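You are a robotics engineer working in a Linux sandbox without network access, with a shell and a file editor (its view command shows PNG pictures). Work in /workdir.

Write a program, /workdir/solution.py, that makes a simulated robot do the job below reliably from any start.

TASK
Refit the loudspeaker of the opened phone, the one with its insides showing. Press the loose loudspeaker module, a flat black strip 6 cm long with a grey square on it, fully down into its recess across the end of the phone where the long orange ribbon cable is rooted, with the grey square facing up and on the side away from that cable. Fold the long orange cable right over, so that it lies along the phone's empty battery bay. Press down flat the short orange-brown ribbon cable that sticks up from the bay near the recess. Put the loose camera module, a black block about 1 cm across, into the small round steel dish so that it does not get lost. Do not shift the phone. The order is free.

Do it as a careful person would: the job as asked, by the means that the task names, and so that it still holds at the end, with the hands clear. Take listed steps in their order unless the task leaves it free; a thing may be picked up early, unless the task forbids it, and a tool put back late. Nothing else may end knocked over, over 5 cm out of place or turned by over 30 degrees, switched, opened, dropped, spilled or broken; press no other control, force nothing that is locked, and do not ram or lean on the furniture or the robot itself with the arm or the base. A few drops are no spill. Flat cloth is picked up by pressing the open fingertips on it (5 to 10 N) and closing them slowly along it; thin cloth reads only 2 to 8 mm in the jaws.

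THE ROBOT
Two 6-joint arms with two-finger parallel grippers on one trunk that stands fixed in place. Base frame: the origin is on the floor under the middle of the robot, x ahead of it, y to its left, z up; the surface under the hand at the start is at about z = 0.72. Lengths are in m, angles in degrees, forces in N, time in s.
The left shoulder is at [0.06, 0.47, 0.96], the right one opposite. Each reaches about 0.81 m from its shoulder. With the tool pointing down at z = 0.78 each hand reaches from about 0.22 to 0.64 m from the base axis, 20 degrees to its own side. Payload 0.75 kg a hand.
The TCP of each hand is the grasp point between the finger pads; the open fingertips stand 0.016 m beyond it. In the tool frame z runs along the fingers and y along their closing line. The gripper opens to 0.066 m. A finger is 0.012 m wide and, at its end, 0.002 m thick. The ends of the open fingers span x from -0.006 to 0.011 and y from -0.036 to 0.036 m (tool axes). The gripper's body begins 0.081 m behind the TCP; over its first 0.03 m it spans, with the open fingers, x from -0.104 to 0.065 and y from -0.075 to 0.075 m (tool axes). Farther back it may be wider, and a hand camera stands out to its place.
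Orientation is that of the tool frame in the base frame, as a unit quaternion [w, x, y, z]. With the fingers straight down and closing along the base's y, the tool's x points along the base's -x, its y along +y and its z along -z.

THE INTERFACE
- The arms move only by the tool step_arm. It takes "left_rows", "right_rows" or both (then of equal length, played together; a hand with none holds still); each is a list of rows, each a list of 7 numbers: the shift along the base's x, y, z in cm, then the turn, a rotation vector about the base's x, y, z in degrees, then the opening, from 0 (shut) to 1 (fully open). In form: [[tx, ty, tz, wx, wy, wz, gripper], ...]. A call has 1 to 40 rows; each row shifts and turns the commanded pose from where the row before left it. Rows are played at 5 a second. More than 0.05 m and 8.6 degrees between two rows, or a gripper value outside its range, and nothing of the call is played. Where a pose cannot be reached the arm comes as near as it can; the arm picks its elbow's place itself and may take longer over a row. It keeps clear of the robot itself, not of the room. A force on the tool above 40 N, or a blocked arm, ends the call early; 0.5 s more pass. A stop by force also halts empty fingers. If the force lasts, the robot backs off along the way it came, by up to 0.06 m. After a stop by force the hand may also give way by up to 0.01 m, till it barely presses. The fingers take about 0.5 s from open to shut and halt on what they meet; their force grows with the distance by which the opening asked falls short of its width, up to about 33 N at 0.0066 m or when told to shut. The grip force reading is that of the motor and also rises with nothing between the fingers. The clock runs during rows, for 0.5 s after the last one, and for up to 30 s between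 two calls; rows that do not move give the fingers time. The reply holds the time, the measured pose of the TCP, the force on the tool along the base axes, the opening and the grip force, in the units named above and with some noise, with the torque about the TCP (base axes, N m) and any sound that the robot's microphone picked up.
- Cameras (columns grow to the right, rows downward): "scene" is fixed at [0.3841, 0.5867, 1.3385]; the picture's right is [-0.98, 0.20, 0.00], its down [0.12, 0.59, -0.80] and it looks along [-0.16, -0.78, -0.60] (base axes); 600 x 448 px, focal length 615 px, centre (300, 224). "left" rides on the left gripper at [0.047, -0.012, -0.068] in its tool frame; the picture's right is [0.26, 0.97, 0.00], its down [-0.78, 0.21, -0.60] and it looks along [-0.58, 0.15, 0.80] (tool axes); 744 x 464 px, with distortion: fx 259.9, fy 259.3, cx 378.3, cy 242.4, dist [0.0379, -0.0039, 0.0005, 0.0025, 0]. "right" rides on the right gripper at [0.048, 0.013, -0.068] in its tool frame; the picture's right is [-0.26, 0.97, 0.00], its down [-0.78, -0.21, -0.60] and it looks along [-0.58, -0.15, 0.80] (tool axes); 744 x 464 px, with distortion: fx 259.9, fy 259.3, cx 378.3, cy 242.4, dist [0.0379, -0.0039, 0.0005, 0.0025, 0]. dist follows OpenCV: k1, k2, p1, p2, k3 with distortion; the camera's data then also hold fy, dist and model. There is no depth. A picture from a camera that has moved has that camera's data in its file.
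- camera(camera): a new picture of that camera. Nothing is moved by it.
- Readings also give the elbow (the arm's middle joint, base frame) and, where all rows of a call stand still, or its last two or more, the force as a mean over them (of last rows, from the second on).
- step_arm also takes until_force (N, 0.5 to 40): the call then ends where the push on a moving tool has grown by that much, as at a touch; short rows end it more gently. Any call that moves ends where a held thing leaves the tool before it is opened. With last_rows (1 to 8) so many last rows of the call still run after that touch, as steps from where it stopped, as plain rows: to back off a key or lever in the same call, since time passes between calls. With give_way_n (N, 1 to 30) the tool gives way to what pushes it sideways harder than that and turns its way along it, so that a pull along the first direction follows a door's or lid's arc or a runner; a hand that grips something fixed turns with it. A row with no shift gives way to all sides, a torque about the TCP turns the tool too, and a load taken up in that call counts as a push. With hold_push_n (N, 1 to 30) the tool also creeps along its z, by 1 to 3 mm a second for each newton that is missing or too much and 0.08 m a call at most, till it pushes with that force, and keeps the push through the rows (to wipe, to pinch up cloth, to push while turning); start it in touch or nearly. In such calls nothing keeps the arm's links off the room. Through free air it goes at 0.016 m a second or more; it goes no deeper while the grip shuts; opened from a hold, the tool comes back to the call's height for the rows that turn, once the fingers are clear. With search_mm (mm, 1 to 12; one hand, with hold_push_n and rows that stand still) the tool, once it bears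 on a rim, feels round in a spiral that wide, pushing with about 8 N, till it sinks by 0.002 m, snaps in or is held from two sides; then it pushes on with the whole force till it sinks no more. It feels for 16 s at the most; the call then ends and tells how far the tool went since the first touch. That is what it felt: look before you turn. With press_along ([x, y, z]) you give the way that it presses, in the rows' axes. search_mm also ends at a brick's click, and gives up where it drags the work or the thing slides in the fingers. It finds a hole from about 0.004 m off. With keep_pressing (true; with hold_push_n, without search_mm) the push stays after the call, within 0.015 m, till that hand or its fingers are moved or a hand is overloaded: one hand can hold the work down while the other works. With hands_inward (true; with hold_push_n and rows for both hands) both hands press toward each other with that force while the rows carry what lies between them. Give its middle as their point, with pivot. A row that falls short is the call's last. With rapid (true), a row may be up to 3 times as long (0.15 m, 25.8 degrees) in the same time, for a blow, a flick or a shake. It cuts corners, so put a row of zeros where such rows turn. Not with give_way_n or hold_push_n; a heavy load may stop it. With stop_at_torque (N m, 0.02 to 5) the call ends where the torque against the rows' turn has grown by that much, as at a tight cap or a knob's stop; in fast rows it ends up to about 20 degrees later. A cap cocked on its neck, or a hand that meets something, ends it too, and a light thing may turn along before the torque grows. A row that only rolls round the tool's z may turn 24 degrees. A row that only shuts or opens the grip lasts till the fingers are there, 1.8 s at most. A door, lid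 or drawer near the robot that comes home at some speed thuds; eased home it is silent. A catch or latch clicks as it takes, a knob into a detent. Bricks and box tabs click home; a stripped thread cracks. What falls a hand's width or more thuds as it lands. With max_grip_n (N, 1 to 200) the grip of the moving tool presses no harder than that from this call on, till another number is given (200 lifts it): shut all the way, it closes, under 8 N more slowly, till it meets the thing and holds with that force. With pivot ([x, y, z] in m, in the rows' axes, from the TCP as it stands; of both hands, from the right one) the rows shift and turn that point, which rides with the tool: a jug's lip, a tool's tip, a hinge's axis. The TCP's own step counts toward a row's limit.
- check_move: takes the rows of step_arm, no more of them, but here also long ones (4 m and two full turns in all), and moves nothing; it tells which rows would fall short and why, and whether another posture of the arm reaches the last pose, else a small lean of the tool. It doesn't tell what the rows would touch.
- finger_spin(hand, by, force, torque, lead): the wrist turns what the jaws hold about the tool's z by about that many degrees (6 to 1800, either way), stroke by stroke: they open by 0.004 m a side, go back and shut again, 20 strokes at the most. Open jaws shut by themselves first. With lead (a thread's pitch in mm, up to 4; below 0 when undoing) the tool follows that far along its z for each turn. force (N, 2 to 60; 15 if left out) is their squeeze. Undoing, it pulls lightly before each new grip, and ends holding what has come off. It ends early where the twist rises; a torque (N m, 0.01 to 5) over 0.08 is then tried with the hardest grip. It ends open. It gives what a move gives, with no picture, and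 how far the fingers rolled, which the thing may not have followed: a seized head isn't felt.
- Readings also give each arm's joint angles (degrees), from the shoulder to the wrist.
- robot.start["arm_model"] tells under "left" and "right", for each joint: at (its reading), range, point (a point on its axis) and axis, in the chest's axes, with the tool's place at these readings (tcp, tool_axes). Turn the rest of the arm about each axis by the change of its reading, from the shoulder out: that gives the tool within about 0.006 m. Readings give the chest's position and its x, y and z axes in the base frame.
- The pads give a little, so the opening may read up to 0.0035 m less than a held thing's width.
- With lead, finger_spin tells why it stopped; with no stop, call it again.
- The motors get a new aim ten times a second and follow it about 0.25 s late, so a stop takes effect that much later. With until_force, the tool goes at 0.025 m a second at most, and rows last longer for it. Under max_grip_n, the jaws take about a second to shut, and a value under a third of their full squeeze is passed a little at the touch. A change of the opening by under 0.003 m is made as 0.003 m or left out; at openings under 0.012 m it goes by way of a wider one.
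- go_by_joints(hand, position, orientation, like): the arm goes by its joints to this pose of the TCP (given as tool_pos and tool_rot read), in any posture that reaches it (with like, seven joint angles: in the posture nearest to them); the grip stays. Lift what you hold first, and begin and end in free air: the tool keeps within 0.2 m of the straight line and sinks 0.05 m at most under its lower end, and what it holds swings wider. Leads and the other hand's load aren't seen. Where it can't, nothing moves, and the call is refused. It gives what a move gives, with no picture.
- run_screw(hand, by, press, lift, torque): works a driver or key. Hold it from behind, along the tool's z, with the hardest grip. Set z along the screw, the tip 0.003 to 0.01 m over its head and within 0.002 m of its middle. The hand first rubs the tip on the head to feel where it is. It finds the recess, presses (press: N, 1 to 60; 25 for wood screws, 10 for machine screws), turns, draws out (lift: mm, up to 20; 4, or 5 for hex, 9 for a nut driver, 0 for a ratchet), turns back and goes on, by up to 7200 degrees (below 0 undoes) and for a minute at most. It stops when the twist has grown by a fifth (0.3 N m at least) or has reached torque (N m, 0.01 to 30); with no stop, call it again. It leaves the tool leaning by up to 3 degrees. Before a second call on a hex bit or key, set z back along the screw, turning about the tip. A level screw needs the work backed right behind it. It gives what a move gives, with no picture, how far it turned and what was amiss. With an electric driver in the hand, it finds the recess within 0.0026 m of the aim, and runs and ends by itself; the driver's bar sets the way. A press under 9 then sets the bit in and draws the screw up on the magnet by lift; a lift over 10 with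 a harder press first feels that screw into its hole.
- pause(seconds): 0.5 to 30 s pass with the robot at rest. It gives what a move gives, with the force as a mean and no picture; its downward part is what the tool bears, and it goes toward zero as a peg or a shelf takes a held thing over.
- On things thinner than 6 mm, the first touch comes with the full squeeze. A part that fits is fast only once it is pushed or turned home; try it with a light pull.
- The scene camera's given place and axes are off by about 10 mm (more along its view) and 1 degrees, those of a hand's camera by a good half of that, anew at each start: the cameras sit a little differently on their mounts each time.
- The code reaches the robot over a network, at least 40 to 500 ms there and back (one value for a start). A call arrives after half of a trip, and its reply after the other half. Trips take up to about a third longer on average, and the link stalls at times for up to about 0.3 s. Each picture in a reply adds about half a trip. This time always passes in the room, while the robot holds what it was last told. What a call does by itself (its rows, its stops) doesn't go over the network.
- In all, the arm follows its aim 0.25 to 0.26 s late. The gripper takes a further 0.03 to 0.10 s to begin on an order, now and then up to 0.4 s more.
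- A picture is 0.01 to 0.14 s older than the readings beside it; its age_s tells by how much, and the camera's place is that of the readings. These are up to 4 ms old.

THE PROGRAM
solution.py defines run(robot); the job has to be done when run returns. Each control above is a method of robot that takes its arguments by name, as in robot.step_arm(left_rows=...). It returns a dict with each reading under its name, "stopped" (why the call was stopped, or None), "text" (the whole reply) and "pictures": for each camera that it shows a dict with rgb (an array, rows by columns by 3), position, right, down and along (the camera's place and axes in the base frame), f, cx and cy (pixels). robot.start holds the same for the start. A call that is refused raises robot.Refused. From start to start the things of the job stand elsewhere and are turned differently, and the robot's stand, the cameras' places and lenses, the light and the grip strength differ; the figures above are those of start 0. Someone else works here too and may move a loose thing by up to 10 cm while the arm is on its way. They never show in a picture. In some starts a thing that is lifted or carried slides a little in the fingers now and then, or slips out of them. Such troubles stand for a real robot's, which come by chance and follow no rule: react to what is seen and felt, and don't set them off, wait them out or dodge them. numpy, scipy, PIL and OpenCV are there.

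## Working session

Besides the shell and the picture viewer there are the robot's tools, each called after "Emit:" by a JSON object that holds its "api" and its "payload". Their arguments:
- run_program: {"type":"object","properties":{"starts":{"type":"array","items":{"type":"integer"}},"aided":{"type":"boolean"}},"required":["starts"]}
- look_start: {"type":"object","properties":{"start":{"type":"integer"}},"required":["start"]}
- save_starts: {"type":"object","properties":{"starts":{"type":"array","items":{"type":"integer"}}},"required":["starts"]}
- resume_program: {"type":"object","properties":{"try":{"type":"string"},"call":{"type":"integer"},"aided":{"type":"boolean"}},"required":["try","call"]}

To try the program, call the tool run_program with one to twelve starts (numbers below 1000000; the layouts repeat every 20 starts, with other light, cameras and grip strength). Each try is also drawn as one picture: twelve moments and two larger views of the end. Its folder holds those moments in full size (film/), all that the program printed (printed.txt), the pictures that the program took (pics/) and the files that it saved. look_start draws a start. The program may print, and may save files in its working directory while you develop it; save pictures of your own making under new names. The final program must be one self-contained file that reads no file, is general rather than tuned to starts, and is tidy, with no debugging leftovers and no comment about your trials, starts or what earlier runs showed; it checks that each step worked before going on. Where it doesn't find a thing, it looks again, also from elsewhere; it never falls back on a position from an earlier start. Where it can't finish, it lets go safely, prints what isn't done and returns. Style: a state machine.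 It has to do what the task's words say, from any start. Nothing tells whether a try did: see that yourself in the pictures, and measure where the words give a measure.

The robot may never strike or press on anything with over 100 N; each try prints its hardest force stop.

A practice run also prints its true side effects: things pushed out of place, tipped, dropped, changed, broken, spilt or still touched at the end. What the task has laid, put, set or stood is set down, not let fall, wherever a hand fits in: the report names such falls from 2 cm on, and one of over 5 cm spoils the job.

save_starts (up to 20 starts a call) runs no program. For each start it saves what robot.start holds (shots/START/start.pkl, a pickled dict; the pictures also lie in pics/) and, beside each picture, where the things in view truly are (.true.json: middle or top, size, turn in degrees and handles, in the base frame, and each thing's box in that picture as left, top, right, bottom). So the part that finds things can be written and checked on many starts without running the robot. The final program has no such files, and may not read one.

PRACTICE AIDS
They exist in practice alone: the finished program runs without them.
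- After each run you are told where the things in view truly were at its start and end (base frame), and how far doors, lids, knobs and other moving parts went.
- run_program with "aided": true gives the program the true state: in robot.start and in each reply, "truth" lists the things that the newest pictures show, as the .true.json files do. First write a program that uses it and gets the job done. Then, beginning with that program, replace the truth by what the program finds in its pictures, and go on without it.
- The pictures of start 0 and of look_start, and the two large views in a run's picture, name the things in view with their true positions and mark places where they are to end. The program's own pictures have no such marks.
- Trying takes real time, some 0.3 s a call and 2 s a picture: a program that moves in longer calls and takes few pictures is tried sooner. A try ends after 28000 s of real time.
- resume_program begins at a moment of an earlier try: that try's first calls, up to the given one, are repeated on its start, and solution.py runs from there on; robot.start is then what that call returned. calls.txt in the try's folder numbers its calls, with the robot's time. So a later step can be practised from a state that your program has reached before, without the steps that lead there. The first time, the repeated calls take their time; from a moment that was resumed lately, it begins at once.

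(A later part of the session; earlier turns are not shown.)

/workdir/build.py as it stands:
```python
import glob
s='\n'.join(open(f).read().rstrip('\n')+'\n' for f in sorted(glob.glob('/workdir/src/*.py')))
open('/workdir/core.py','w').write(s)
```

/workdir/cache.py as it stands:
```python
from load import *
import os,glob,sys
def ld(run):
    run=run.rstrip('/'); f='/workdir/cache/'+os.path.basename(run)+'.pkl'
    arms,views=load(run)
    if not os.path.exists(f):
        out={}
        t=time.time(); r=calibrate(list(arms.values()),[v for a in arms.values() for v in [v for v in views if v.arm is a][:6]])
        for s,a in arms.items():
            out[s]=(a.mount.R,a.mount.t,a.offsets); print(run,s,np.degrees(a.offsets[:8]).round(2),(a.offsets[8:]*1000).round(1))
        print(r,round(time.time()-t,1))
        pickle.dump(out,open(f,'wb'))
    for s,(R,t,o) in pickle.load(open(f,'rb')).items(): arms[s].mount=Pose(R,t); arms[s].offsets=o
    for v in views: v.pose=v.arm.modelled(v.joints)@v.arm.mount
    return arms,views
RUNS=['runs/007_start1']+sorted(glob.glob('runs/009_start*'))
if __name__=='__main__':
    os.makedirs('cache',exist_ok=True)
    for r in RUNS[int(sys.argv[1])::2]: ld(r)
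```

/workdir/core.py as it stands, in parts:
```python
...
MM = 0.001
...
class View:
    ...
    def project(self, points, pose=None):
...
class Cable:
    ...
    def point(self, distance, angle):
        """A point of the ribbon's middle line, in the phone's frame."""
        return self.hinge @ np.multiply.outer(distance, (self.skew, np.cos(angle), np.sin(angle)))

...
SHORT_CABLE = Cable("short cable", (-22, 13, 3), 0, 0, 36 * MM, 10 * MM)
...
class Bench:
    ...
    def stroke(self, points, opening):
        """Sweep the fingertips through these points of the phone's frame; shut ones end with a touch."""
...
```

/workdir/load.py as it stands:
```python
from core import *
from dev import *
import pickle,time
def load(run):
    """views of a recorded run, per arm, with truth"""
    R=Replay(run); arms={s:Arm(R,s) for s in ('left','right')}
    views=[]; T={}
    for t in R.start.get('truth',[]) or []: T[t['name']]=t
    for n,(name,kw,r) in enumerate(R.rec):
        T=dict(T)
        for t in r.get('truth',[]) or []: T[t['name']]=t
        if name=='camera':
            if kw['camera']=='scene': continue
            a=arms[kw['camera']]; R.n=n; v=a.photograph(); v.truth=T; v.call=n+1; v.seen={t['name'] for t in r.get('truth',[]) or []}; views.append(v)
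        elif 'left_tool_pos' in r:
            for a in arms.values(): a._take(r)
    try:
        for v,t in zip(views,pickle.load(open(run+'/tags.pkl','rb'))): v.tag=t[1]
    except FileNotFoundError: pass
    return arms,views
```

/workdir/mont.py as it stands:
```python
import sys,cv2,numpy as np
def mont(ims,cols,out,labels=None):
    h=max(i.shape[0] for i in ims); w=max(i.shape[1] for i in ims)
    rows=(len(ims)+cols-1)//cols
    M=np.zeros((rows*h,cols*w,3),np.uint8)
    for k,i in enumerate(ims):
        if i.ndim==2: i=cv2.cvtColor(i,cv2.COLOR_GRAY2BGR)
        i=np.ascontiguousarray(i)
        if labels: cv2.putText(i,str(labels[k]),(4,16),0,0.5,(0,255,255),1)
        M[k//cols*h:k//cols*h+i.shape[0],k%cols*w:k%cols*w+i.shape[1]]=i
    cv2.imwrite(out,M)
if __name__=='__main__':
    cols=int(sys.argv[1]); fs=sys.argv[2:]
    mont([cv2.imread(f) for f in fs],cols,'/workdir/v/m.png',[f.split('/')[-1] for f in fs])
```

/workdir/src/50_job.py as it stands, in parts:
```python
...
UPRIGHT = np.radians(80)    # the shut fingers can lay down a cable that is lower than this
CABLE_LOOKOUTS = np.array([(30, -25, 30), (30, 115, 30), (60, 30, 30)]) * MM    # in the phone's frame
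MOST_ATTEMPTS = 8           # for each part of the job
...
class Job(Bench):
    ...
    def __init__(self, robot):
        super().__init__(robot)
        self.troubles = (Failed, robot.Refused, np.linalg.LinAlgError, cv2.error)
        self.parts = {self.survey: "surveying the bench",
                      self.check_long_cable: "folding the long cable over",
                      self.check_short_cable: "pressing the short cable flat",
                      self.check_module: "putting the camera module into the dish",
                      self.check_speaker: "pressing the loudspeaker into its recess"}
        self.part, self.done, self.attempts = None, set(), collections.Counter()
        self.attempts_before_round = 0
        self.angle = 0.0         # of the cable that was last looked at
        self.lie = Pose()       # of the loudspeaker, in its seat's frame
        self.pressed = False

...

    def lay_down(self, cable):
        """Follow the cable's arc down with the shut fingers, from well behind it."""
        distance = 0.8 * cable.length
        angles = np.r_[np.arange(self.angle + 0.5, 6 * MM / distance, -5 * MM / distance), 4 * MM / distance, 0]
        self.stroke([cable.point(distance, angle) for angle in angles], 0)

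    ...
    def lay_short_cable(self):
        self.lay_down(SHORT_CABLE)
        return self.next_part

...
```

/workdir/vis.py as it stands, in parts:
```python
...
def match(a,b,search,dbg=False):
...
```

```bash
cd /workdir && python3 - <<'E'
def sub(p,a,b):
    s=open(p).read(); assert a in s,(p,a); open(p,'w').write(s.replace(a,b))
p='src/50_job.py'
sub(p,"[(30, -25, 30), (30, 115, 30), (60, 30, 30)]","[(60, 30, 30), (30, -25, 30), (30, 115, 30)]")
sub(p,'''    def lay_down(self, cable):
        """Follow the cable's arc down with the shut fingers, from well behind it."""''','''    def lay_down(self, cable, aside=0):
        """Follow the cable's arc down with the shut fingers, from well behind it and this far beside its middle."""''')
sub(p,"self.stroke([cable.point(distance, angle) for angle in angles], 0)","self.stroke([cable.point(distance, angle) + X * aside for angle in angles], 0)")
sub(p,"        self.lay_down(SHORT_CABLE)\n","        self.lay_down(SHORT_CABLE, 4 * MM)     # clear of the bay's wall\n")
E
python3 build.py; cat > sm.py <<'E'
"""summary of dev runs: sm.py RUNPREFIX"""
import sys,glob,re,pickle
for d in sorted(glob.glob('runs/'+sys.argv[1]+'*'),key=lambda s:int(s.split('start')[1])):
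    L=open(d+'/log.txt').read().split('\n'); T={}; first={}
    out=[]
    for l in L:
        if ' truth]' in l:
            for k,v in re.findall(r'(\w+)=(\([^)]*\)|[-\d.]+)',l): T[k]=v; first.setdefault(k,v)
        m=re.match(r'\[(\d+)\] == (\w+)',l)
        if m and not m[2].startswith('check') and m[2] not in('survey','finish'): out.append(m[2].replace('_speaker','S').replace('_module','M').replace('_cable',''))
        elif 'angle' in l: out.append(l.split()[2][0]+':'+'/'.join(l.split()[-2:]).replace('.0/','/'))
        elif 'LIE' in l: out.append(re.sub(r'\s+',' ',l.split('LIE')[1]))
        elif l and l[0] not in '[ ' : out.append('\n    !'+l[:150]+'\n   ')
        elif l.startswith('   [call') and ' truth]' not in l and 'stops so far' not in l: out.append('\n    ?'+l[3:170]+'\n   ')
    print(d[5:],' '.join(out).rstrip()); print('    END',{k:T.get(k) for k in('seat','spk','root','short','mod','dish')},'seat0',first.get('seat'))
E
```

```text
(no output)
```

Emit:
{"api": "run_program", "payload": {"starts": [25,33,36,38], "aided": true}}

```text
start 25: the program ran to its end; ended at 665 s after 288 calls; force stops 0; side effects: none; picture: runs/021_start25/film.png
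truly, at the start (base frame, m): old loudspeaker module middle [0.437, 0.05, 0.722], turned -90.0 degrees; phone speaker seat top [0.292, -0.028, 0.722], turned -92.0 degrees; wide orange flat cable middle [0.325, -0.025, 0.742], turned to 60.0 degrees (shut 0.0, open 180.0); short brown flat cable middle [0.271, -0.002, 0.738], turned to 52.0 degrees (shut 0.0, open 100.0); front camera module middle [0.498, 0.033, 0.722], turned -122.0 degrees; steel screw dish middle [0.518, -0.062, 0.728], turned 79.0 degrees; swivel cap middle [0.385, 0.158, 0.728], turned to 0.0 degrees (shut 0.0, open 360.0); blue flux box middle [0.461, 0.244, 0.75], turned -46.0 degrees; precision screwdriver middle [0.339, 0.194, 0.726], turned -37.0 degrees; white pry card middle [0.419, 0.163, 0.72], turned -90.0 degrees; wide cable plug middle [0.339, -0.061, 0.791], turned to -11.0 degrees (shut -25.0, open 1.0); sim eject pin middle [0.367, 0.206, 0.72], turned -90.0 degrees; solder paste box middle [0.428, 0.263, 0.738], turned -115.0 degrees; navy tin lid middle [0.399, 0.283, 0.736], turned -90.0 degrees; ribbed pry tool middle [0.301, 0.235, 0.724], turned 171.0 degrees; fine tweezer leaf middle [0.285, 0.168, 0.724], turned to 8.2 degrees (shut 0.0, open 8.0)
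truly, at the end (base frame, m): old loudspeaker module middle [0.293, -0.029, 0.724], turned -92.0 degrees; phone speaker seat top [0.292, -0.028, 0.722], turned -92.0 degrees; wide orange flat cable middle [0.321, 0.001, 0.727], turned to 180.0 degrees (shut 0.0, open 180.0); short brown flat cable middle [0.271, 0.006, 0.723], turned to -0.0 degrees (shut 0.0, open 100.0); front camera module middle [0.519, -0.061, 0.726], turned -121.0 degrees; steel screw dish middle [0.518, -0.062, 0.728], turned 79.0 degrees; brackets drawer middle [0.499, -0.333, 0.788], slid to 0.0 (shut 0.0, open 0.105); small parts cabinet middle [0.495, -0.42, 0.798], turned 90.0 degrees; navy tin lid middle [0.399, 0.283, 0.736], turned -90.0 degrees; amber heat tape roll middle [0.433, 0.308, 0.74], turned -90.0 degrees; wipes box middle [0.502, 0.305, 0.761], turned -47.0 degrees; solder paste box middle [0.428, 0.263, 0.738], turned -115.0 degrees; clear parts tub middle [0.46, 0.298, 0.75], turned -46.0 degrees; blue flux box middle [0.461, 0.244, 0.75], turned -46.0 degrees; old blue toothbrush middle [0.297, 0.304, 0.727], turned -90.0 degrees; black pry card middle [0.389, 0.283, 0.72], turned -90.0 degrees
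truly, parts that move: wide orange flat cable turns from 0 (shut) to 180 (open) degrees: 60 at the start, 60 to 180 on the way, 180 at the end; short brown flat cable turns from 0 (shut) to 100 (open) degrees: 52 at the start, -0 to 52 on the way, -0 at the end; swivel cap turns from 0 (shut) to 360 (open) degrees: 0 at the start, 0 to 0 on the way, 0 at the end; wide cable plug turns from -25 (shut) to 1 (open) degrees: -11 at the start, -11 to -3.3 on the way, -3.3 at the end; fine tweezer leaf turns from 0 (shut) to 8 (open) degrees: 8.2 at the start, 8.2 to 8.2 on the way, 8.2 at the end; screen cleaner spray trigger turns from 0 (shut) to 20 (open) degrees: -0 at the start, -0 to -0 on the way, -0 at the end; old phone battery pull tab turns from -9 (shut) to 180 (open) degrees: -9 at the start, -9 to -9 on the way, -9 at the end; brackets drawer slides from 0 (shut) to 105 (open) mm: 0 at the start, 0 to 0 on the way, 0 at the end

start 33: the program ran to its end; ended at 415 s after 191 calls; force stops 0; side effects: none; picture: runs/021_start33/film.png
truly, at the start (base frame, m): old loudspeaker module middle [0.437, 0.05, 0.722], turned -90.0 degrees; phone speaker seat top [0.292, -0.028, 0.722], turned -92.0 degrees; wide orange flat cable middle [0.325, -0.025, 0.742], turned to 60.0 degrees (shut 0.0, open 180.0); short brown flat cable middle [0.271, -0.002, 0.738], turned to 52.0 degrees (shut 0.0, open 100.0); front camera module middle [0.471, -0.078, 0.722], turned 130.0 degrees; steel screw dish middle [0.556, -0.092, 0.728], turned -10.0 degrees; wide cable plug middle [0.339, -0.061, 0.791], turned to -11.0 degrees (shut -25.0, open 1.0); precision screwdriver middle [0.338, 0.194, 0.726], turned -37.0 degrees; fine tweezer leaf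 middle [0.285, 0.168, 0.724], turned to 8.2 degrees (shut 0.0, open 8.0); fine tweezers middle [0.293, 0.175, 0.724], turned 1.0 degrees; swivel cap middle [0.385, 0.159, 0.728], turned to 0.0 degrees (shut 0.0, open 360.0); perforated tweezer leaf middle [0.291, 0.207, 0.726], turned to 1.7 degrees (shut 0.0, open 2.0); perforated tweezers middle [0.283, 0.212, 0.723], turned 147.0 degrees; ribbed pry tool middle [0.301, 0.235, 0.724], turned 171.0 degrees; wide cable middle middle [0.332, -0.042, 0.768], turned to -7.1 degrees (shut -25.0, open 1.0); sim eject pin middle [0.367, 0.206, 0.72], turned -90.0 degrees
truly, at the end (base frame, m): old loudspeaker module middle [0.293, -0.029, 0.724], turned -92.0 degrees; phone speaker seat top [0.292, -0.028, 0.722], turned -92.0 degrees; wide orange flat cable middle [0.321, 0.001, 0.727], turned to 180.0 degrees (shut 0.0, open 180.0); short brown flat cable middle [0.271, 0.006, 0.723], turned to -0.0 degrees (shut 0.0, open 100.0); front camera module middle [0.56, -0.092, 0.726], turned -179.0 degrees; steel screw dish middle [0.556, -0.092, 0.728], turned -10.0 degrees; screen cleaner spray trigger middle [0.409, 0.475, 0.9], turned to -0.0 degrees (shut 0.0, open 20.0); ports drawer middle [0.499, -0.333, 0.839], slid to 0.0 (shut 0.0, open 0.105); cameras drawer middle [0.499, -0.42, 0.839], slid to 0.0 (shut 0.0, open 0.105); brackets drawer middle [0.499, -0.333, 0.788], slid to 0.0 (shut 0.0, open 0.105); small parts cabinet middle [0.495, -0.42, 0.798], turned 90.0 degrees; screen cleaner spray middle [0.44, 0.475, 0.832], turned 0.0 degrees; trays drawer middle [0.499, -0.42, 0.788], slid to 0.0 (shut 0.0, open 0.105); stickers box middle [0.473, 0.343, 0.754], turned -45.0 degrees; amber heat tape roll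 middle [0.433, 0.308, 0.74], turned -90.0 degrees; wipes box middle [0.502, 0.305, 0.761], turned -47.0 degrees
truly, parts that move: wide orange flat cable turns from 0 (shut) to 180 (open) degrees: 60 at the start, 60 to 180 on the way, 180 at the end; short brown flat cable turns from 0 (shut) to 100 (open) degrees: 52 at the start, -0 to 52 on the way, -0 at the end; wide cable plug turns from -25 (shut) to 1 (open) degrees: -11 at the start, -11 to -3.3 on the way, -3.3 at the end; fine tweezer leaf turns from 0 (shut) to 8 (open) degrees: 8.2 at the start, 8.2 to 8.2 on the way, 8.2 at the end; swivel cap turns from 0 (shut) to 360 (open) degrees: 0 at the start, 0 to 0 on the way, 0 at the end; perforated tweezer leaf turns from 0 (shut) to 2 (open) degrees: 1.7 at the start, 1.7 to 1.7 on the way, 1.7 at the end; wide cable middle turns from -25 (shut) to 1 (open) degrees: -7.1 at the start, -7.1 to 1 on the way, 1 at the end; screen cleaner spray trigger turns from 0 (shut) to 20 (open) degrees: -0 at the start, -0 to -0 on the way, -0 at the end

start 36: the program ran to its end; ended at 468 s after 190 calls; force stops 0; side effects: none; picture: runs/021_start36/film.png
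truly, at the start (base frame, m): old loudspeaker module middle [0.437, 0.0, 0.722], turned -90.0 degrees; wide orange flat cable middle [0.325, -0.075, 0.742], turned to 60.0 degrees (shut 0.0, open 180.0); short brown flat cable middle [0.271, -0.052, 0.738], turned to 52.0 degrees (shut 0.0, open 100.0); front camera module middle [0.45, -0.117, 0.722], turned -178.0 degrees; steel screw dish middle [0.536, -0.136, 0.728], turned -135.0 degrees; ports drawer middle [0.499, -0.383, 0.839], slid to 0.0 (shut 0.0, open 0.105); brackets drawer middle [0.499, -0.383, 0.788], slid to 0.0 (shut 0.0, open 0.105); wide cable plug middle [0.339, -0.111, 0.791], turned to -11.0 degrees (shut -25.0, open 1.0); old phone battery pull tab middle [0.386, -0.194, 0.722], turned to -9.0 degrees (shut -9.0, open 180.0); new phone battery lead middle [0.517, -0.251, 0.723], turned to -0.1 degrees (shut -10.0, open 170.0); cameras drawer middle [0.499, -0.47, 0.839], slid to 0.0 (shut 0.0, open 0.105); old phone battery middle [0.358, -0.166, 0.722], turned -136.0 degrees; wide cable middle middle [0.332, -0.092, 0.768], turned to -7.1 degrees (shut -25.0, open 1.0); scrap drawer middle [0.499, -0.383, 0.737], slid to 0.0 (shut 0.0, open 0.105); new phone battery middle [0.568, -0.23, 0.722], turned 0.0 degrees; swivel cap middle [0.385, 0.109, 0.728], turned to 0.0 degrees (shut 0.0, open 360.0)
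truly, at the end (base frame, m): old loudspeaker module middle [0.292, -0.078, 0.724], turned -92.0 degrees; phone speaker seat top [0.292, -0.078, 0.722], turned -92.0 degrees; wide orange flat cable middle [0.321, -0.049, 0.727], turned to 180.0 degrees (shut 0.0, open 180.0); short brown flat cable middle [0.271, -0.044, 0.723], turned to -0.0 degrees (shut 0.0, open 100.0); front camera module middle [0.54, -0.135, 0.726], turned 180.0 degrees; steel screw dish middle [0.536, -0.136, 0.728], turned -135.0 degrees; ports drawer middle [0.499, -0.383, 0.839], slid to 0.0 (shut 0.0, open 0.105); screen cleaner spray middle [0.44, 0.425, 0.832], turned 0.0 degrees; cameras drawer middle [0.499, -0.47, 0.839], slid to 0.0 (shut 0.0, open 0.105); brackets drawer middle [0.499, -0.383, 0.788], slid to 0.0 (shut 0.0, open 0.105); small parts cabinet middle [0.495, -0.47, 0.798], turned 90.0 degrees; stickers box middle [0.473, 0.293, 0.754], turned -45.0 degrees; amber heat tape roll middle [0.433, 0.258, 0.74], turned -90.0 degrees; navy tin lid middle [0.399, 0.233, 0.736], turned -90.0 degrees; trays drawer middle [0.499, -0.47, 0.788], slid to 0.0 (shut 0.0, open 0.105); wipes box middle [0.502, 0.255, 0.761], turned -47.0 degrees
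truly, parts that move: wide orange flat cable turns from 0 (shut) to 180 (open) degrees: 60 at the start, 60 to 180 on the way, 180 at the end; short brown flat cable turns from 0 (shut) to 100 (open) degrees: 52 at the start, -0 to 52 on the way, -0 at the end; ports drawer slides from 0 (shut) to 105 (open) mm: 0 at the start, 0 to 0 on the way, 0 at the end; brackets drawer slides from 0 (shut) to 105 (open) mm: 0 at the start, 0 to 0 on the way, 0 at the end; wide cable plug turns from -25 (shut) to 1 (open) degrees: -11 at the start, -11 to -3.3 on the way, -3.3 at the end; old phone battery pull tab turns from -9 (shut) to 180 (open) degrees: -9 at the start, -9 to -9 on the way, -9 at the end; new phone battery lead turns from -10 (shut) to 170 (open) degrees: -0.1 at the start, -0.1 to -0.1 on the way, -0.1 at the end; cameras drawer slides from 0 (shut) to 105 (open) mm: 0 at the start, 0 to 0 on the way, 0 at the end

start 38: the program ran to its end; ended at 630 s after 265 calls; force stops 0; side effects: none; picture: runs/021_start38/film.png
truly, at the start (base frame, m): old loudspeaker module middle [0.487, 0.1, 0.722], turned -90.0 degrees; phone speaker seat top [0.342, 0.022, 0.722], turned -92.0 degrees; wide orange flat cable middle [0.375, 0.025, 0.742], turned to 60.0 degrees (shut 0.0, open 180.0); short brown flat cable middle [0.321, 0.048, 0.738], turned to 52.0 degrees (shut 0.0, open 100.0); front camera module middle [0.472, -0.075, 0.722], turned 90.0 degrees; steel screw dish middle [0.568, -0.048, 0.728], turned 10.0 degrees; precision screwdriver middle [0.389, 0.244, 0.726], turned -37.0 degrees; fine tweezer leaf middle [0.335, 0.218, 0.724], turned to 8.2 degrees (shut 0.0, open 8.0); fine tweezers middle [0.343, 0.225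, 0.724], turned 1.0 degrees; perforated tweezer leaf middle [0.341, 0.257, 0.726], turned to 1.7 degrees (shut 0.0, open 2.0); swivel cap middle [0.435, 0.208, 0.728], turned to 0.0 degrees (shut 0.0, open 360.0); perforated tweezers middle [0.333, 0.262, 0.723], turned 147.0 degrees; ribbed pry tool middle [0.351, 0.285, 0.724], turned 171.0 degrees; sim eject pin middle [0.417, 0.256, 0.72], turned -90.0 degrees; white pry card middle [0.469, 0.213, 0.72], turned -90.0 degrees; opened phone middle [0.346, 0.083, 0.724], turned -92.0 degrees
truly, at the end (base frame, m): old loudspeaker module middle [0.343, 0.021, 0.724], turned -92.0 degrees; phone speaker seat top [0.342, 0.022, 0.722], turned -92.0 degrees; wide orange flat cable middle [0.371, 0.051, 0.727], turned to 180.0 degrees (shut 0.0, open 180.0); short brown flat cable middle [0.321, 0.056, 0.723], turned to -0.0 degrees (shut 0.0, open 100.0); front camera module middle [0.567, -0.05, 0.726], turned 59.0 degrees; steel screw dish middle [0.568, -0.048, 0.728], turned 10.0 degrees; ports drawer middle [0.549, -0.283, 0.839], slid to 0.0 (shut 0.0, open 0.105); small parts cabinet middle [0.545, -0.37, 0.798], turned 90.0 degrees; old blue toothbrush middle [0.347, 0.354, 0.727], turned -90.0 degrees; navy tin lid middle [0.449, 0.333, 0.736], turned -90.0 degrees; ribbed pry tool middle [0.351, 0.285, 0.724], turned 171.0 degrees; perforated tweezer leaf middle [0.341, 0.257, 0.726], turned to 1.7 degrees (shut 0.0, open 2.0); brackets drawer middle [0.549, -0.283, 0.788], slid to 0.0 (shut 0.0, open 0.105); perforated tweezers middle [0.333, 0.262, 0.723], turned 147.0 degrees; solder paste box middle [0.478, 0.313, 0.738], turned -115.0 degrees; precision screwdriver middle [0.389, 0.244, 0.726], turned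 -37.0 degrees
truly, parts that move: wide orange flat cable turns from 0 (shut) to 180 (open) degrees: 60 at the start, 60 to 180 on the way, 180 at the end; short brown flat cable turns from 0 (shut) to 100 (open) degrees: 52 at the start, -0 to 52 on the way, -0 at the end; fine tweezer leaf turns from 0 (shut) to 8 (open) degrees: 8.2 at the start, 8.2 to 8.2 on the way, 8.2 at the end; perforated tweezer leaf turns from 0 (shut) to 2 (open) degrees: 1.7 at the start, 1.7 to 1.7 on the way, 1.7 at the end; swivel cap turns from 0 (shut) to 360 (open) degrees: 0 at the start, 0 to 0 on the way, 0 at the end; screen cleaner spray trigger turns from 0 (shut) to 20 (open) degrees: -0 at the start, -0 to -0 on the way, -0 at the end; wide cable plug turns from -25 (shut) to 1 (open) degrees: -11 at the start, -11 to -3.3 on the way, -3.3 at the end; ports drawer slides from 0 (shut) to 105 (open) mm: 0 at the start, 0 to 0 on the way, 0 at the end
```

```bash
cd /workdir && python3 sm.py 021
```

```text
021_start25 l:125/0.62 raise_long l:71/0.77 lay_long l:0/0.81 s:51/0.71 lay_short s:4/0.78 pickM 
    !pick_module: the camera module has been moved
    pickM dropM pickS insertS 
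    !insert_speaker: the loudspeaker does not line up with the recess
    recover pickS insertS inspectS  [ 0. -0.1 0.4] [ 0. -0.7 0.1] pressS inspectS  [ 0. -0.1 0.4] [-0.1 -0.7 0.1] l:-1/0.83 s:4/0.79 inspectS  [ 0.2 -0.2 -0.5] [0.2 0. 0.1] 
    !All done.
    END {'seat': '(0.292, -0.028, 0.722, -92.0, None)', 'spk': '(0.293, -0.029, 0.724, -92.0, 0)', 'root': '180.0', 'short': '-0.0', 'mod': '(0.519, -0.061, 0.726, -121.0, 0)', 'dish': '(0.518, -0.062, 0.728, 79.0, 0)'} seat0 (0.292, -0.028, 0.722, -92.0, None)
021_start33 l:118/0.68 raise_long l:72/0.69 lay_long l:1/0.78 s:54/0.68 lay_short s:5/0.78 pickM dropM pickS insertS inspectS  [ 0.1 -0.1 0.2] [ 0. 0.2 -0.4] pressS inspectS  [0.1 0. 0.6] [ 0.4 0.3 -0.5] l:1/0.76 s:6/0.78 inspectS  [ 0.3 -0.1 -0. ] [ 0. 0.1 -0.4] 
    !All done.
    END {'seat': '(0.292, -0.028, 0.722, -92.0, None)', 'spk': '(0.293, -0.029, 0.724, -92.0, 0)', 'root': '180.0', 'short': '-0.0', 'mod': '(0.56, -0.092, 0.726, -179.0, 0)', 'dish': '(0.556, -0.092, 0.728, -10.0, 0)'} seat0 (0.292, -0.028, 0.722, -92.0, None)
021_start36 l:121/0.6 raise_long l:70/0.76 lay_long l:0/0.83 s:53/0.8 lay_short s:3/0.84 pickM dropM pickS insertS inspectS  [-0.4 0.3 -0.7] [-0.2 0.1 -0.4] pressS inspectS  [-0.3 0.4 -0.5] [ 0.3 0. -0.3] l:-1/0.84 s:3/0.84 inspectS  [-0.3 0.4 -0.3] [ 0.2 -0. -0.3] 
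    !All done.
    END {'seat': '(0.292, -0.078, 0.722, -92.0, None)', 'spk': '(0.292, -0.078, 0.724, -92.0, 0)', 'root': '180.0', 'short': '-0.0', 'mod': '(0.54, -0.135, 0.726, 180.0, 0)', 'dish': '(0.536, -0.136, 0.728, -135.0, 0)'} seat0 (0.292, -0.078, 0.722, -92.0, None)
021_start38 l:121/0.8 raise_long l:68/0.74 lay_long l:0/0.87 s:53/0.68 lay_short s:3/0.53 pickM 
    !pick_module: the camera module is not where it was
    pickM 
    ?[call 123 step_arm] stopped in row 6 (right hand): the held thing left the tool; the commanded pose is now the measured one ['stopped in row 6 (right hand): the held t
    
    !pick_module: the right arm did not get there: stopped in row 6 (right hand): the held thing left the tool; the commanded pose is now the measured one
    recover pickM dropM pickS insertS inspectS  [-0.1 0.3 0.3] [ 0. -0.5 0.3] pressS inspectS  [ 0.1 -0.2 0. ] [0.1 0.4 0.1] l:0/0.87 s:3/0.58 inspectS  [ 0.1 -0.2 0.2] [ 0.1 0.4 -0.1] 
    !All done.
    END {'seat': '(0.342, 0.022, 0.722, -92.0, None)', 'spk': '(0.343, 0.021, 0.724, -92.0, 0)', 'root': '180.0', 'short': '-0.0', 'mod': '(0.567, -0.05, 0.726, 59.0, 0)', 'dish': '(0.568, -0.048, 0.728, 10.0, 0)'} seat0 (0.342, 0.022, 0.722, -92.0, None)
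```

```bash
cd /workdir && sed -n '/== insert_speaker/,/== recover/p' runs/021_start25/log.txt | head -60 | cut -c1-160; sed -n '/== pick_module/,/released/p' runs/021_start38/log.txt | cut -c1-170
```

```text
[134] == insert_speaker t=358
[135]   fit loudspeaker [ 0.   0.6 -0.7] [ 0.5 -0.1  0.2] 0.87 1.0
[135]   fit grey square [0.  0.1 0.2] [-0.8  0.  -0. ] 1.0 1.0
   [call 136 truth] spk=(0.294, -0.029, 0.747, -92.0, 0)
[137]   phone [289.9 -28.6 719.2] -1.6
[137]   fit grey square [0.  0.  0.1] [0. 0. 0.] 1.0 1.0
   [call 138 truth] spk=(0.294, -0.032, 0.736, -92.0, 1)
   [call 139 truth] spk=(0.293, -0.029, 0.733, -92.0, 1)
   [call 140 truth] spk=(0.294, -0.031, 0.734, -92.0, 1)
   [call 141 truth] spk=(0.293, -0.029, 0.732, -92.0, 1)
   [call 142 truth] spk=(0.292, -0.029, 0.732, -92.0, 1)
[142]   phone [290.1 -28.9 719.2] -1.6
[142]   fit grey square [0.  0.  0.1] [0.1 0.  0. ] 1.0 1.0
   [call 143 truth] spk=(0.293, -0.029, 0.733, -91.0, 1)
   [call 144 truth] spk=(0.294, -0.03, 0.733, -92.0, 1)
   [call 145 truth] spk=(0.292, -0.029, 0.732, -92.0, 1)
   [call 147 truth] spk=(0.293, -0.029, 0.732, -92.0, 1)
[147]   phone [290.1 -28.8 719.2] -1.7
[147]   fit grey square [ 0. -0. -0.] [-0.1 -0.  -0. ] 1.0 1.0
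   [call 148 truth] spk=(0.293, -0.029, 0.732, -92.0, 0)
   [call 151 truth] spk=(0.292, -0.03, 0.732, -92.0, 1)
   [call 152 truth] spk=(0.292, -0.029, 0.732, -92.0, 1)
   [call 157 truth] spk=(0.293, -0.029, 0.732, -92.0, 1)
   [call 158 truth] spk=(0.293, -0.03, 0.732, -92.0, 1)
   [call 159 truth] spk=(0.293, -0.029, 0.732, -92.0, 1)
   [call 160 truth] spk=(0.293, -0.028, 0.731, -92.0, 0)
   [call 161 truth] spk=(0.293, -0.028, 0.732, -92.0, 0)
   [call 164 truth] spk=(0.294, -0.029, 0.732, -92.0, 0)
   [call 165 truth] spk=(0.294, -0.03, 0.732, -92.0, 1)
   [call 167 truth] spk=(0.293, -0.029, 0.732, -92.0, 1)
   [call 168 truth] spk=(0.293, -0.029, 0.731, -92.0, 0)
   [call 169 truth] spk=(0.293, -0.028, 0.731, -92.0, 0)
   [call 170 truth] spk=(0.293, -0.028, 0.73, -92.0, 0)
   [call 171 truth] spk=(0.292, -0.029, 0.73, -92.0, 1)
[173]   phone [289.8 -28.7 719.2] -1.7
[173]   fit grey square [-0. -0. -0.] [-0.1 -0.   0. ] 1.0 1.0
   [call 174 truth] spk=(0.293, -0.029, 0.731, -92.0, 0)
   [call 176 truth] spk=(0.293, -0.029, 0.731, -92.0, 1)
   [call 180 truth] spk=(0.293, -0.029, 0.731, -92.0, 0)
[182]   phone [289.9 -28.8 719.4] -1.6
[182]   fit grey square [0. 0. 0.] [0. 0. 0.] 1.0 1.0
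   [call 183 truth] spk=(0.293, -0.029, 0.731, -92.0, 1)
[184]   phone [290.1 -28.7 719.3] -1.6
[184]   fit grey square [ 0. -0.  0.] [-0.1  0.   0. ] 1.0 1.0
[186]   phone [290.1 -28.7 719.2] -1.6
[186]   fit grey square [0. 0. 0.] [ 0.1 -0.  -0. ] 1.0 1.0
   [call 187 truth] spk=(0.292, -0.028, 0.731, -92.0, 0)
   [call 188 truth] spk=(0.293, -0.029, 0.731, -92.0, 0)
   [call 189 truth] spk=(0.293, -0.029, 0.732, -92.0, 1)
insert_speaker: the loudspeaker does not line up with the recess
[189] == recover t=430
[227] == insert_speaker t=512
   [call 228 truth] spk=(0.435, 0.052, 0.743, -90.0, 0)
[228]   fit loudspeaker [ 0.   1.4 -0.7] [0.8 0.2 0.2] 0.87 1.0
[228]   fit grey square [-0.   0.1  0.1] [-0.8 -0.  -0. ] 1.0 1.0
   [call 229 truth] spk=(0.294, -0.03, 0.75, -92.0, 1)
[230]   phone [290.1 -28.8 719.3] -1.6
[230]   fit grey square [-0. -0. -0.] [-0.1 -0.  -0. ] 1.0 1.0
   [call 231 truth] spk=(0.294, -0.029, 0.732, -91.0, 1)
   [call 233 truth] spk=(0.293, -0.029, 0.732, -92.0, 1)
[86] == pick_module t=194
[86]   plan ('right', [(89, 10), (60, 25)])
[90]   locate camera module 1 (array([474.3, -71.5, 720. ]), np.float64(90.0))
[90]   spot camera module [474.3 -71.5 720. ] 90.1
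   [call 91 truth] mod=(0.499, 0.009, 0.722, 89.0, 0)
[92]   locate camera module 1 None
pick_module: the camera module is not where it was
[92] == check_module t=213
[92]   plan ('right', [(30, 25)])
[96]   spot dish [569.8 -47.  721. ] -6.9
[98]   spot dish [570.2 -46.8 720.7] -6.9
[98]   locate camera module 1 (array([545.2, -79.2, 721.5]), np.float64(-39.0))
[98]   plan ('right', [(-150, -25)])
[101]   spot dish [568.2 -47.9 720.3] -7.4
[103]   spot dish [567.5 -48.2 720.3] -7.4
[103]   locate camera module 1 (array([554. , -78.7, 721.5]), np.float64(-167.0))
[110]   locate camera module 3 (array([502. ,  12.7, 720. ]), np.float64(87.0))
[110] == pick_module t=264
[110]   plan ('right', [(87, 30), (60, 30)])
[113]   locate camera module 1 (array([501.4,  12.1, 720. ]), np.float64(90.0))
[113]   spot camera module [501.4  12.1 720. ] 90.1
[115]   locate camera module 1 (array([501.,  12., 720.]), np.float64(90.0))
[115]   spot camera module [501.  12. 720.] 90.2
[120]   touch [-0.2  0.9 -0.1] [-6.  -4.5  9.3]
   [call 122 truth] mod=(0.499, 0.01, 0.722, 90.0, 0)
   [call 123 step_arm] stopped in row 6 (right hand): the held thing left the tool; the commanded pose is now the measured one ['stopped in row 6 (right hand): the held t
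   [call 123 truth] mod=(0.499, 0.008, 0.722, 87.0, 0)
pick_module: the right arm did not get there: stopped in row 6 (right hand): the held thing left the tool; the commanded pose is now the measured one
[123] == recover t=298
[127] == check_module t=202
[127]   plan ('right', [(30, 25)])
[130]   spot dish [569.9 -46.9 720.9] 1.8
[132]   spot dish [570.  -47.  720.6] 1.1
[132]   locate camera module 1 (array([544.6, -78.8, 721.5]), np.float64(-40.0))
[132]   plan ('right', [(-150, -25)])
[135]   spot dish [567.8 -47.9 721. ] -4.4
[137]   spot dish [567.4 -48.2 720.3] -3.9
[137]   locate camera module 1 (array([554. , -78.6, 721.6]), np.float64(-165.0))
[144]   locate camera module 3 (array([501.7,  11.9, 720. ]), np.float64(84.0))
[144] == pick_module t=357
[144]   plan ('right', [(84, 30), (60, 30)])
[147]   locate camera module 1 (array([501.3,  11.1, 720. ]), np.float64(87.0))
[147]   spot camera module [501.3  11.1 720. ] 87.1
[152]   locate camera module 1 (array([500.7,  10.9, 720. ]), np.float64(88.0))
[152]   spot camera module [500.7  10.9 720. ] 87.7
[161]   touch [-0.3 -0.  -0. ] [-21.1 -18.1  10. ]
   [call 164 truth] mod=(0.499, 0.008, 0.742, 87.0, 0)
[164]   picked 7.0
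[164] == drop_module t=403
[164]   plan ('right', [(88, 30), (60, 30)])
   [call 165 truth] mod=(0.564, -0.052, 0.748, 59.0, 0)
[166]   spot dish [570.2 -47.  720.4] -0.2
   [call 167 truth] mod=(0.568, -0.05, 0.745, 60.0, 0)
   [call 168 truth] mod=(0.567, -0.049, 0.73, 60.0, 0)
   [call 169 truth] mod=(0.567, -0.05, 0.727, 59.0, 0)
   [call 170 truth] mod=(0.567, -0.05, 0.726, 59.0, 0)
[171]   released
```

```bash
cd /workdir && python3 - <<'E'
import pickle,numpy as np
d=pickle.load(open('runs/021_start38/rec.pkl','rb'))
for n in (119,120,121,122,160,161,162,163):
    name,kw,r=d['log'][n]; print(n+1,len(kw['right_rows']),r['time_s'],r['right_tool_pos'],r['right_gripper_width'],r['right_grip_force'],r['right_ft_force'])
E
cat > t31.py <<'E'
from cache import *
from mont import mont
import glob
ims=[];lab=[]
for run in sys.argv[1:]:
    arms,views=ld(run); L=open(run+'/log.txt').read()
    import re
    for c,x,y in re.findall(r'\[(\d+)\]   spot dish \[\s*([-\d.]+)\s+([-\d.]+)[^\n]*\n\[\d+\]   locate camera module 1',L):
        v=[v for v in views if v.call==int(c)][0]
        p=v.project(np.array([float(x)/1e3,float(y)/1e3,.725])); 
        im=cv2.getRectSubPix(v.rgb[...,::-1].astype(np.uint8),(180,180),tuple(map(float,p))); im=cv2.resize(im,None,fx=1.6,fy=1.6)
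        ims.append(im); lab.append(run[-2:]+':'+c)
mont(ims,5,'v/m.png',lab)
E
python3 t31.py runs/021_start38 runs/021_start25 runs/021_start33 runs/021_start36 | grep -v "left\|right"
```

```text
120 2 292.4 [0.5036, 0.0003, 0.7391] 0.0189 0.0 [-6.0, -4.5, 9.3]
121 1 293.5 [0.5044, 0.0008, 0.7406] 0.0189 0.1 [-19.5, -14.5, 4.3]
122 3 295.6 [0.5043, 0.0017, 0.7415] 0.0068 20.6 [-17.6, -12.8, 3.6]
123 7 297.8 [0.5032, 0.0006, 0.7552] 0.0 0.1 [-5.2, -2.6, 1.3]
161 2 397.3 [0.5029, -0.0018, 0.739] 0.0187 0.0 [-21.1, -18.1, 10.0]
162 1 398.3 [0.5028, -0.0019, 0.7391] 0.0191 0.2 [3.2, 2.7, -1.5]
163 3 400.4 [0.5039, -0.0019, 0.739] 0.007 22.2 [17.7, 13.5, 0.1]
164 7 402.6 [0.5038, -0.0022, 0.7591] 0.007 22.4 [10.1, 8.0, -5.9]
None 14.8
None 14.0
None 12.8
None 13.0
```

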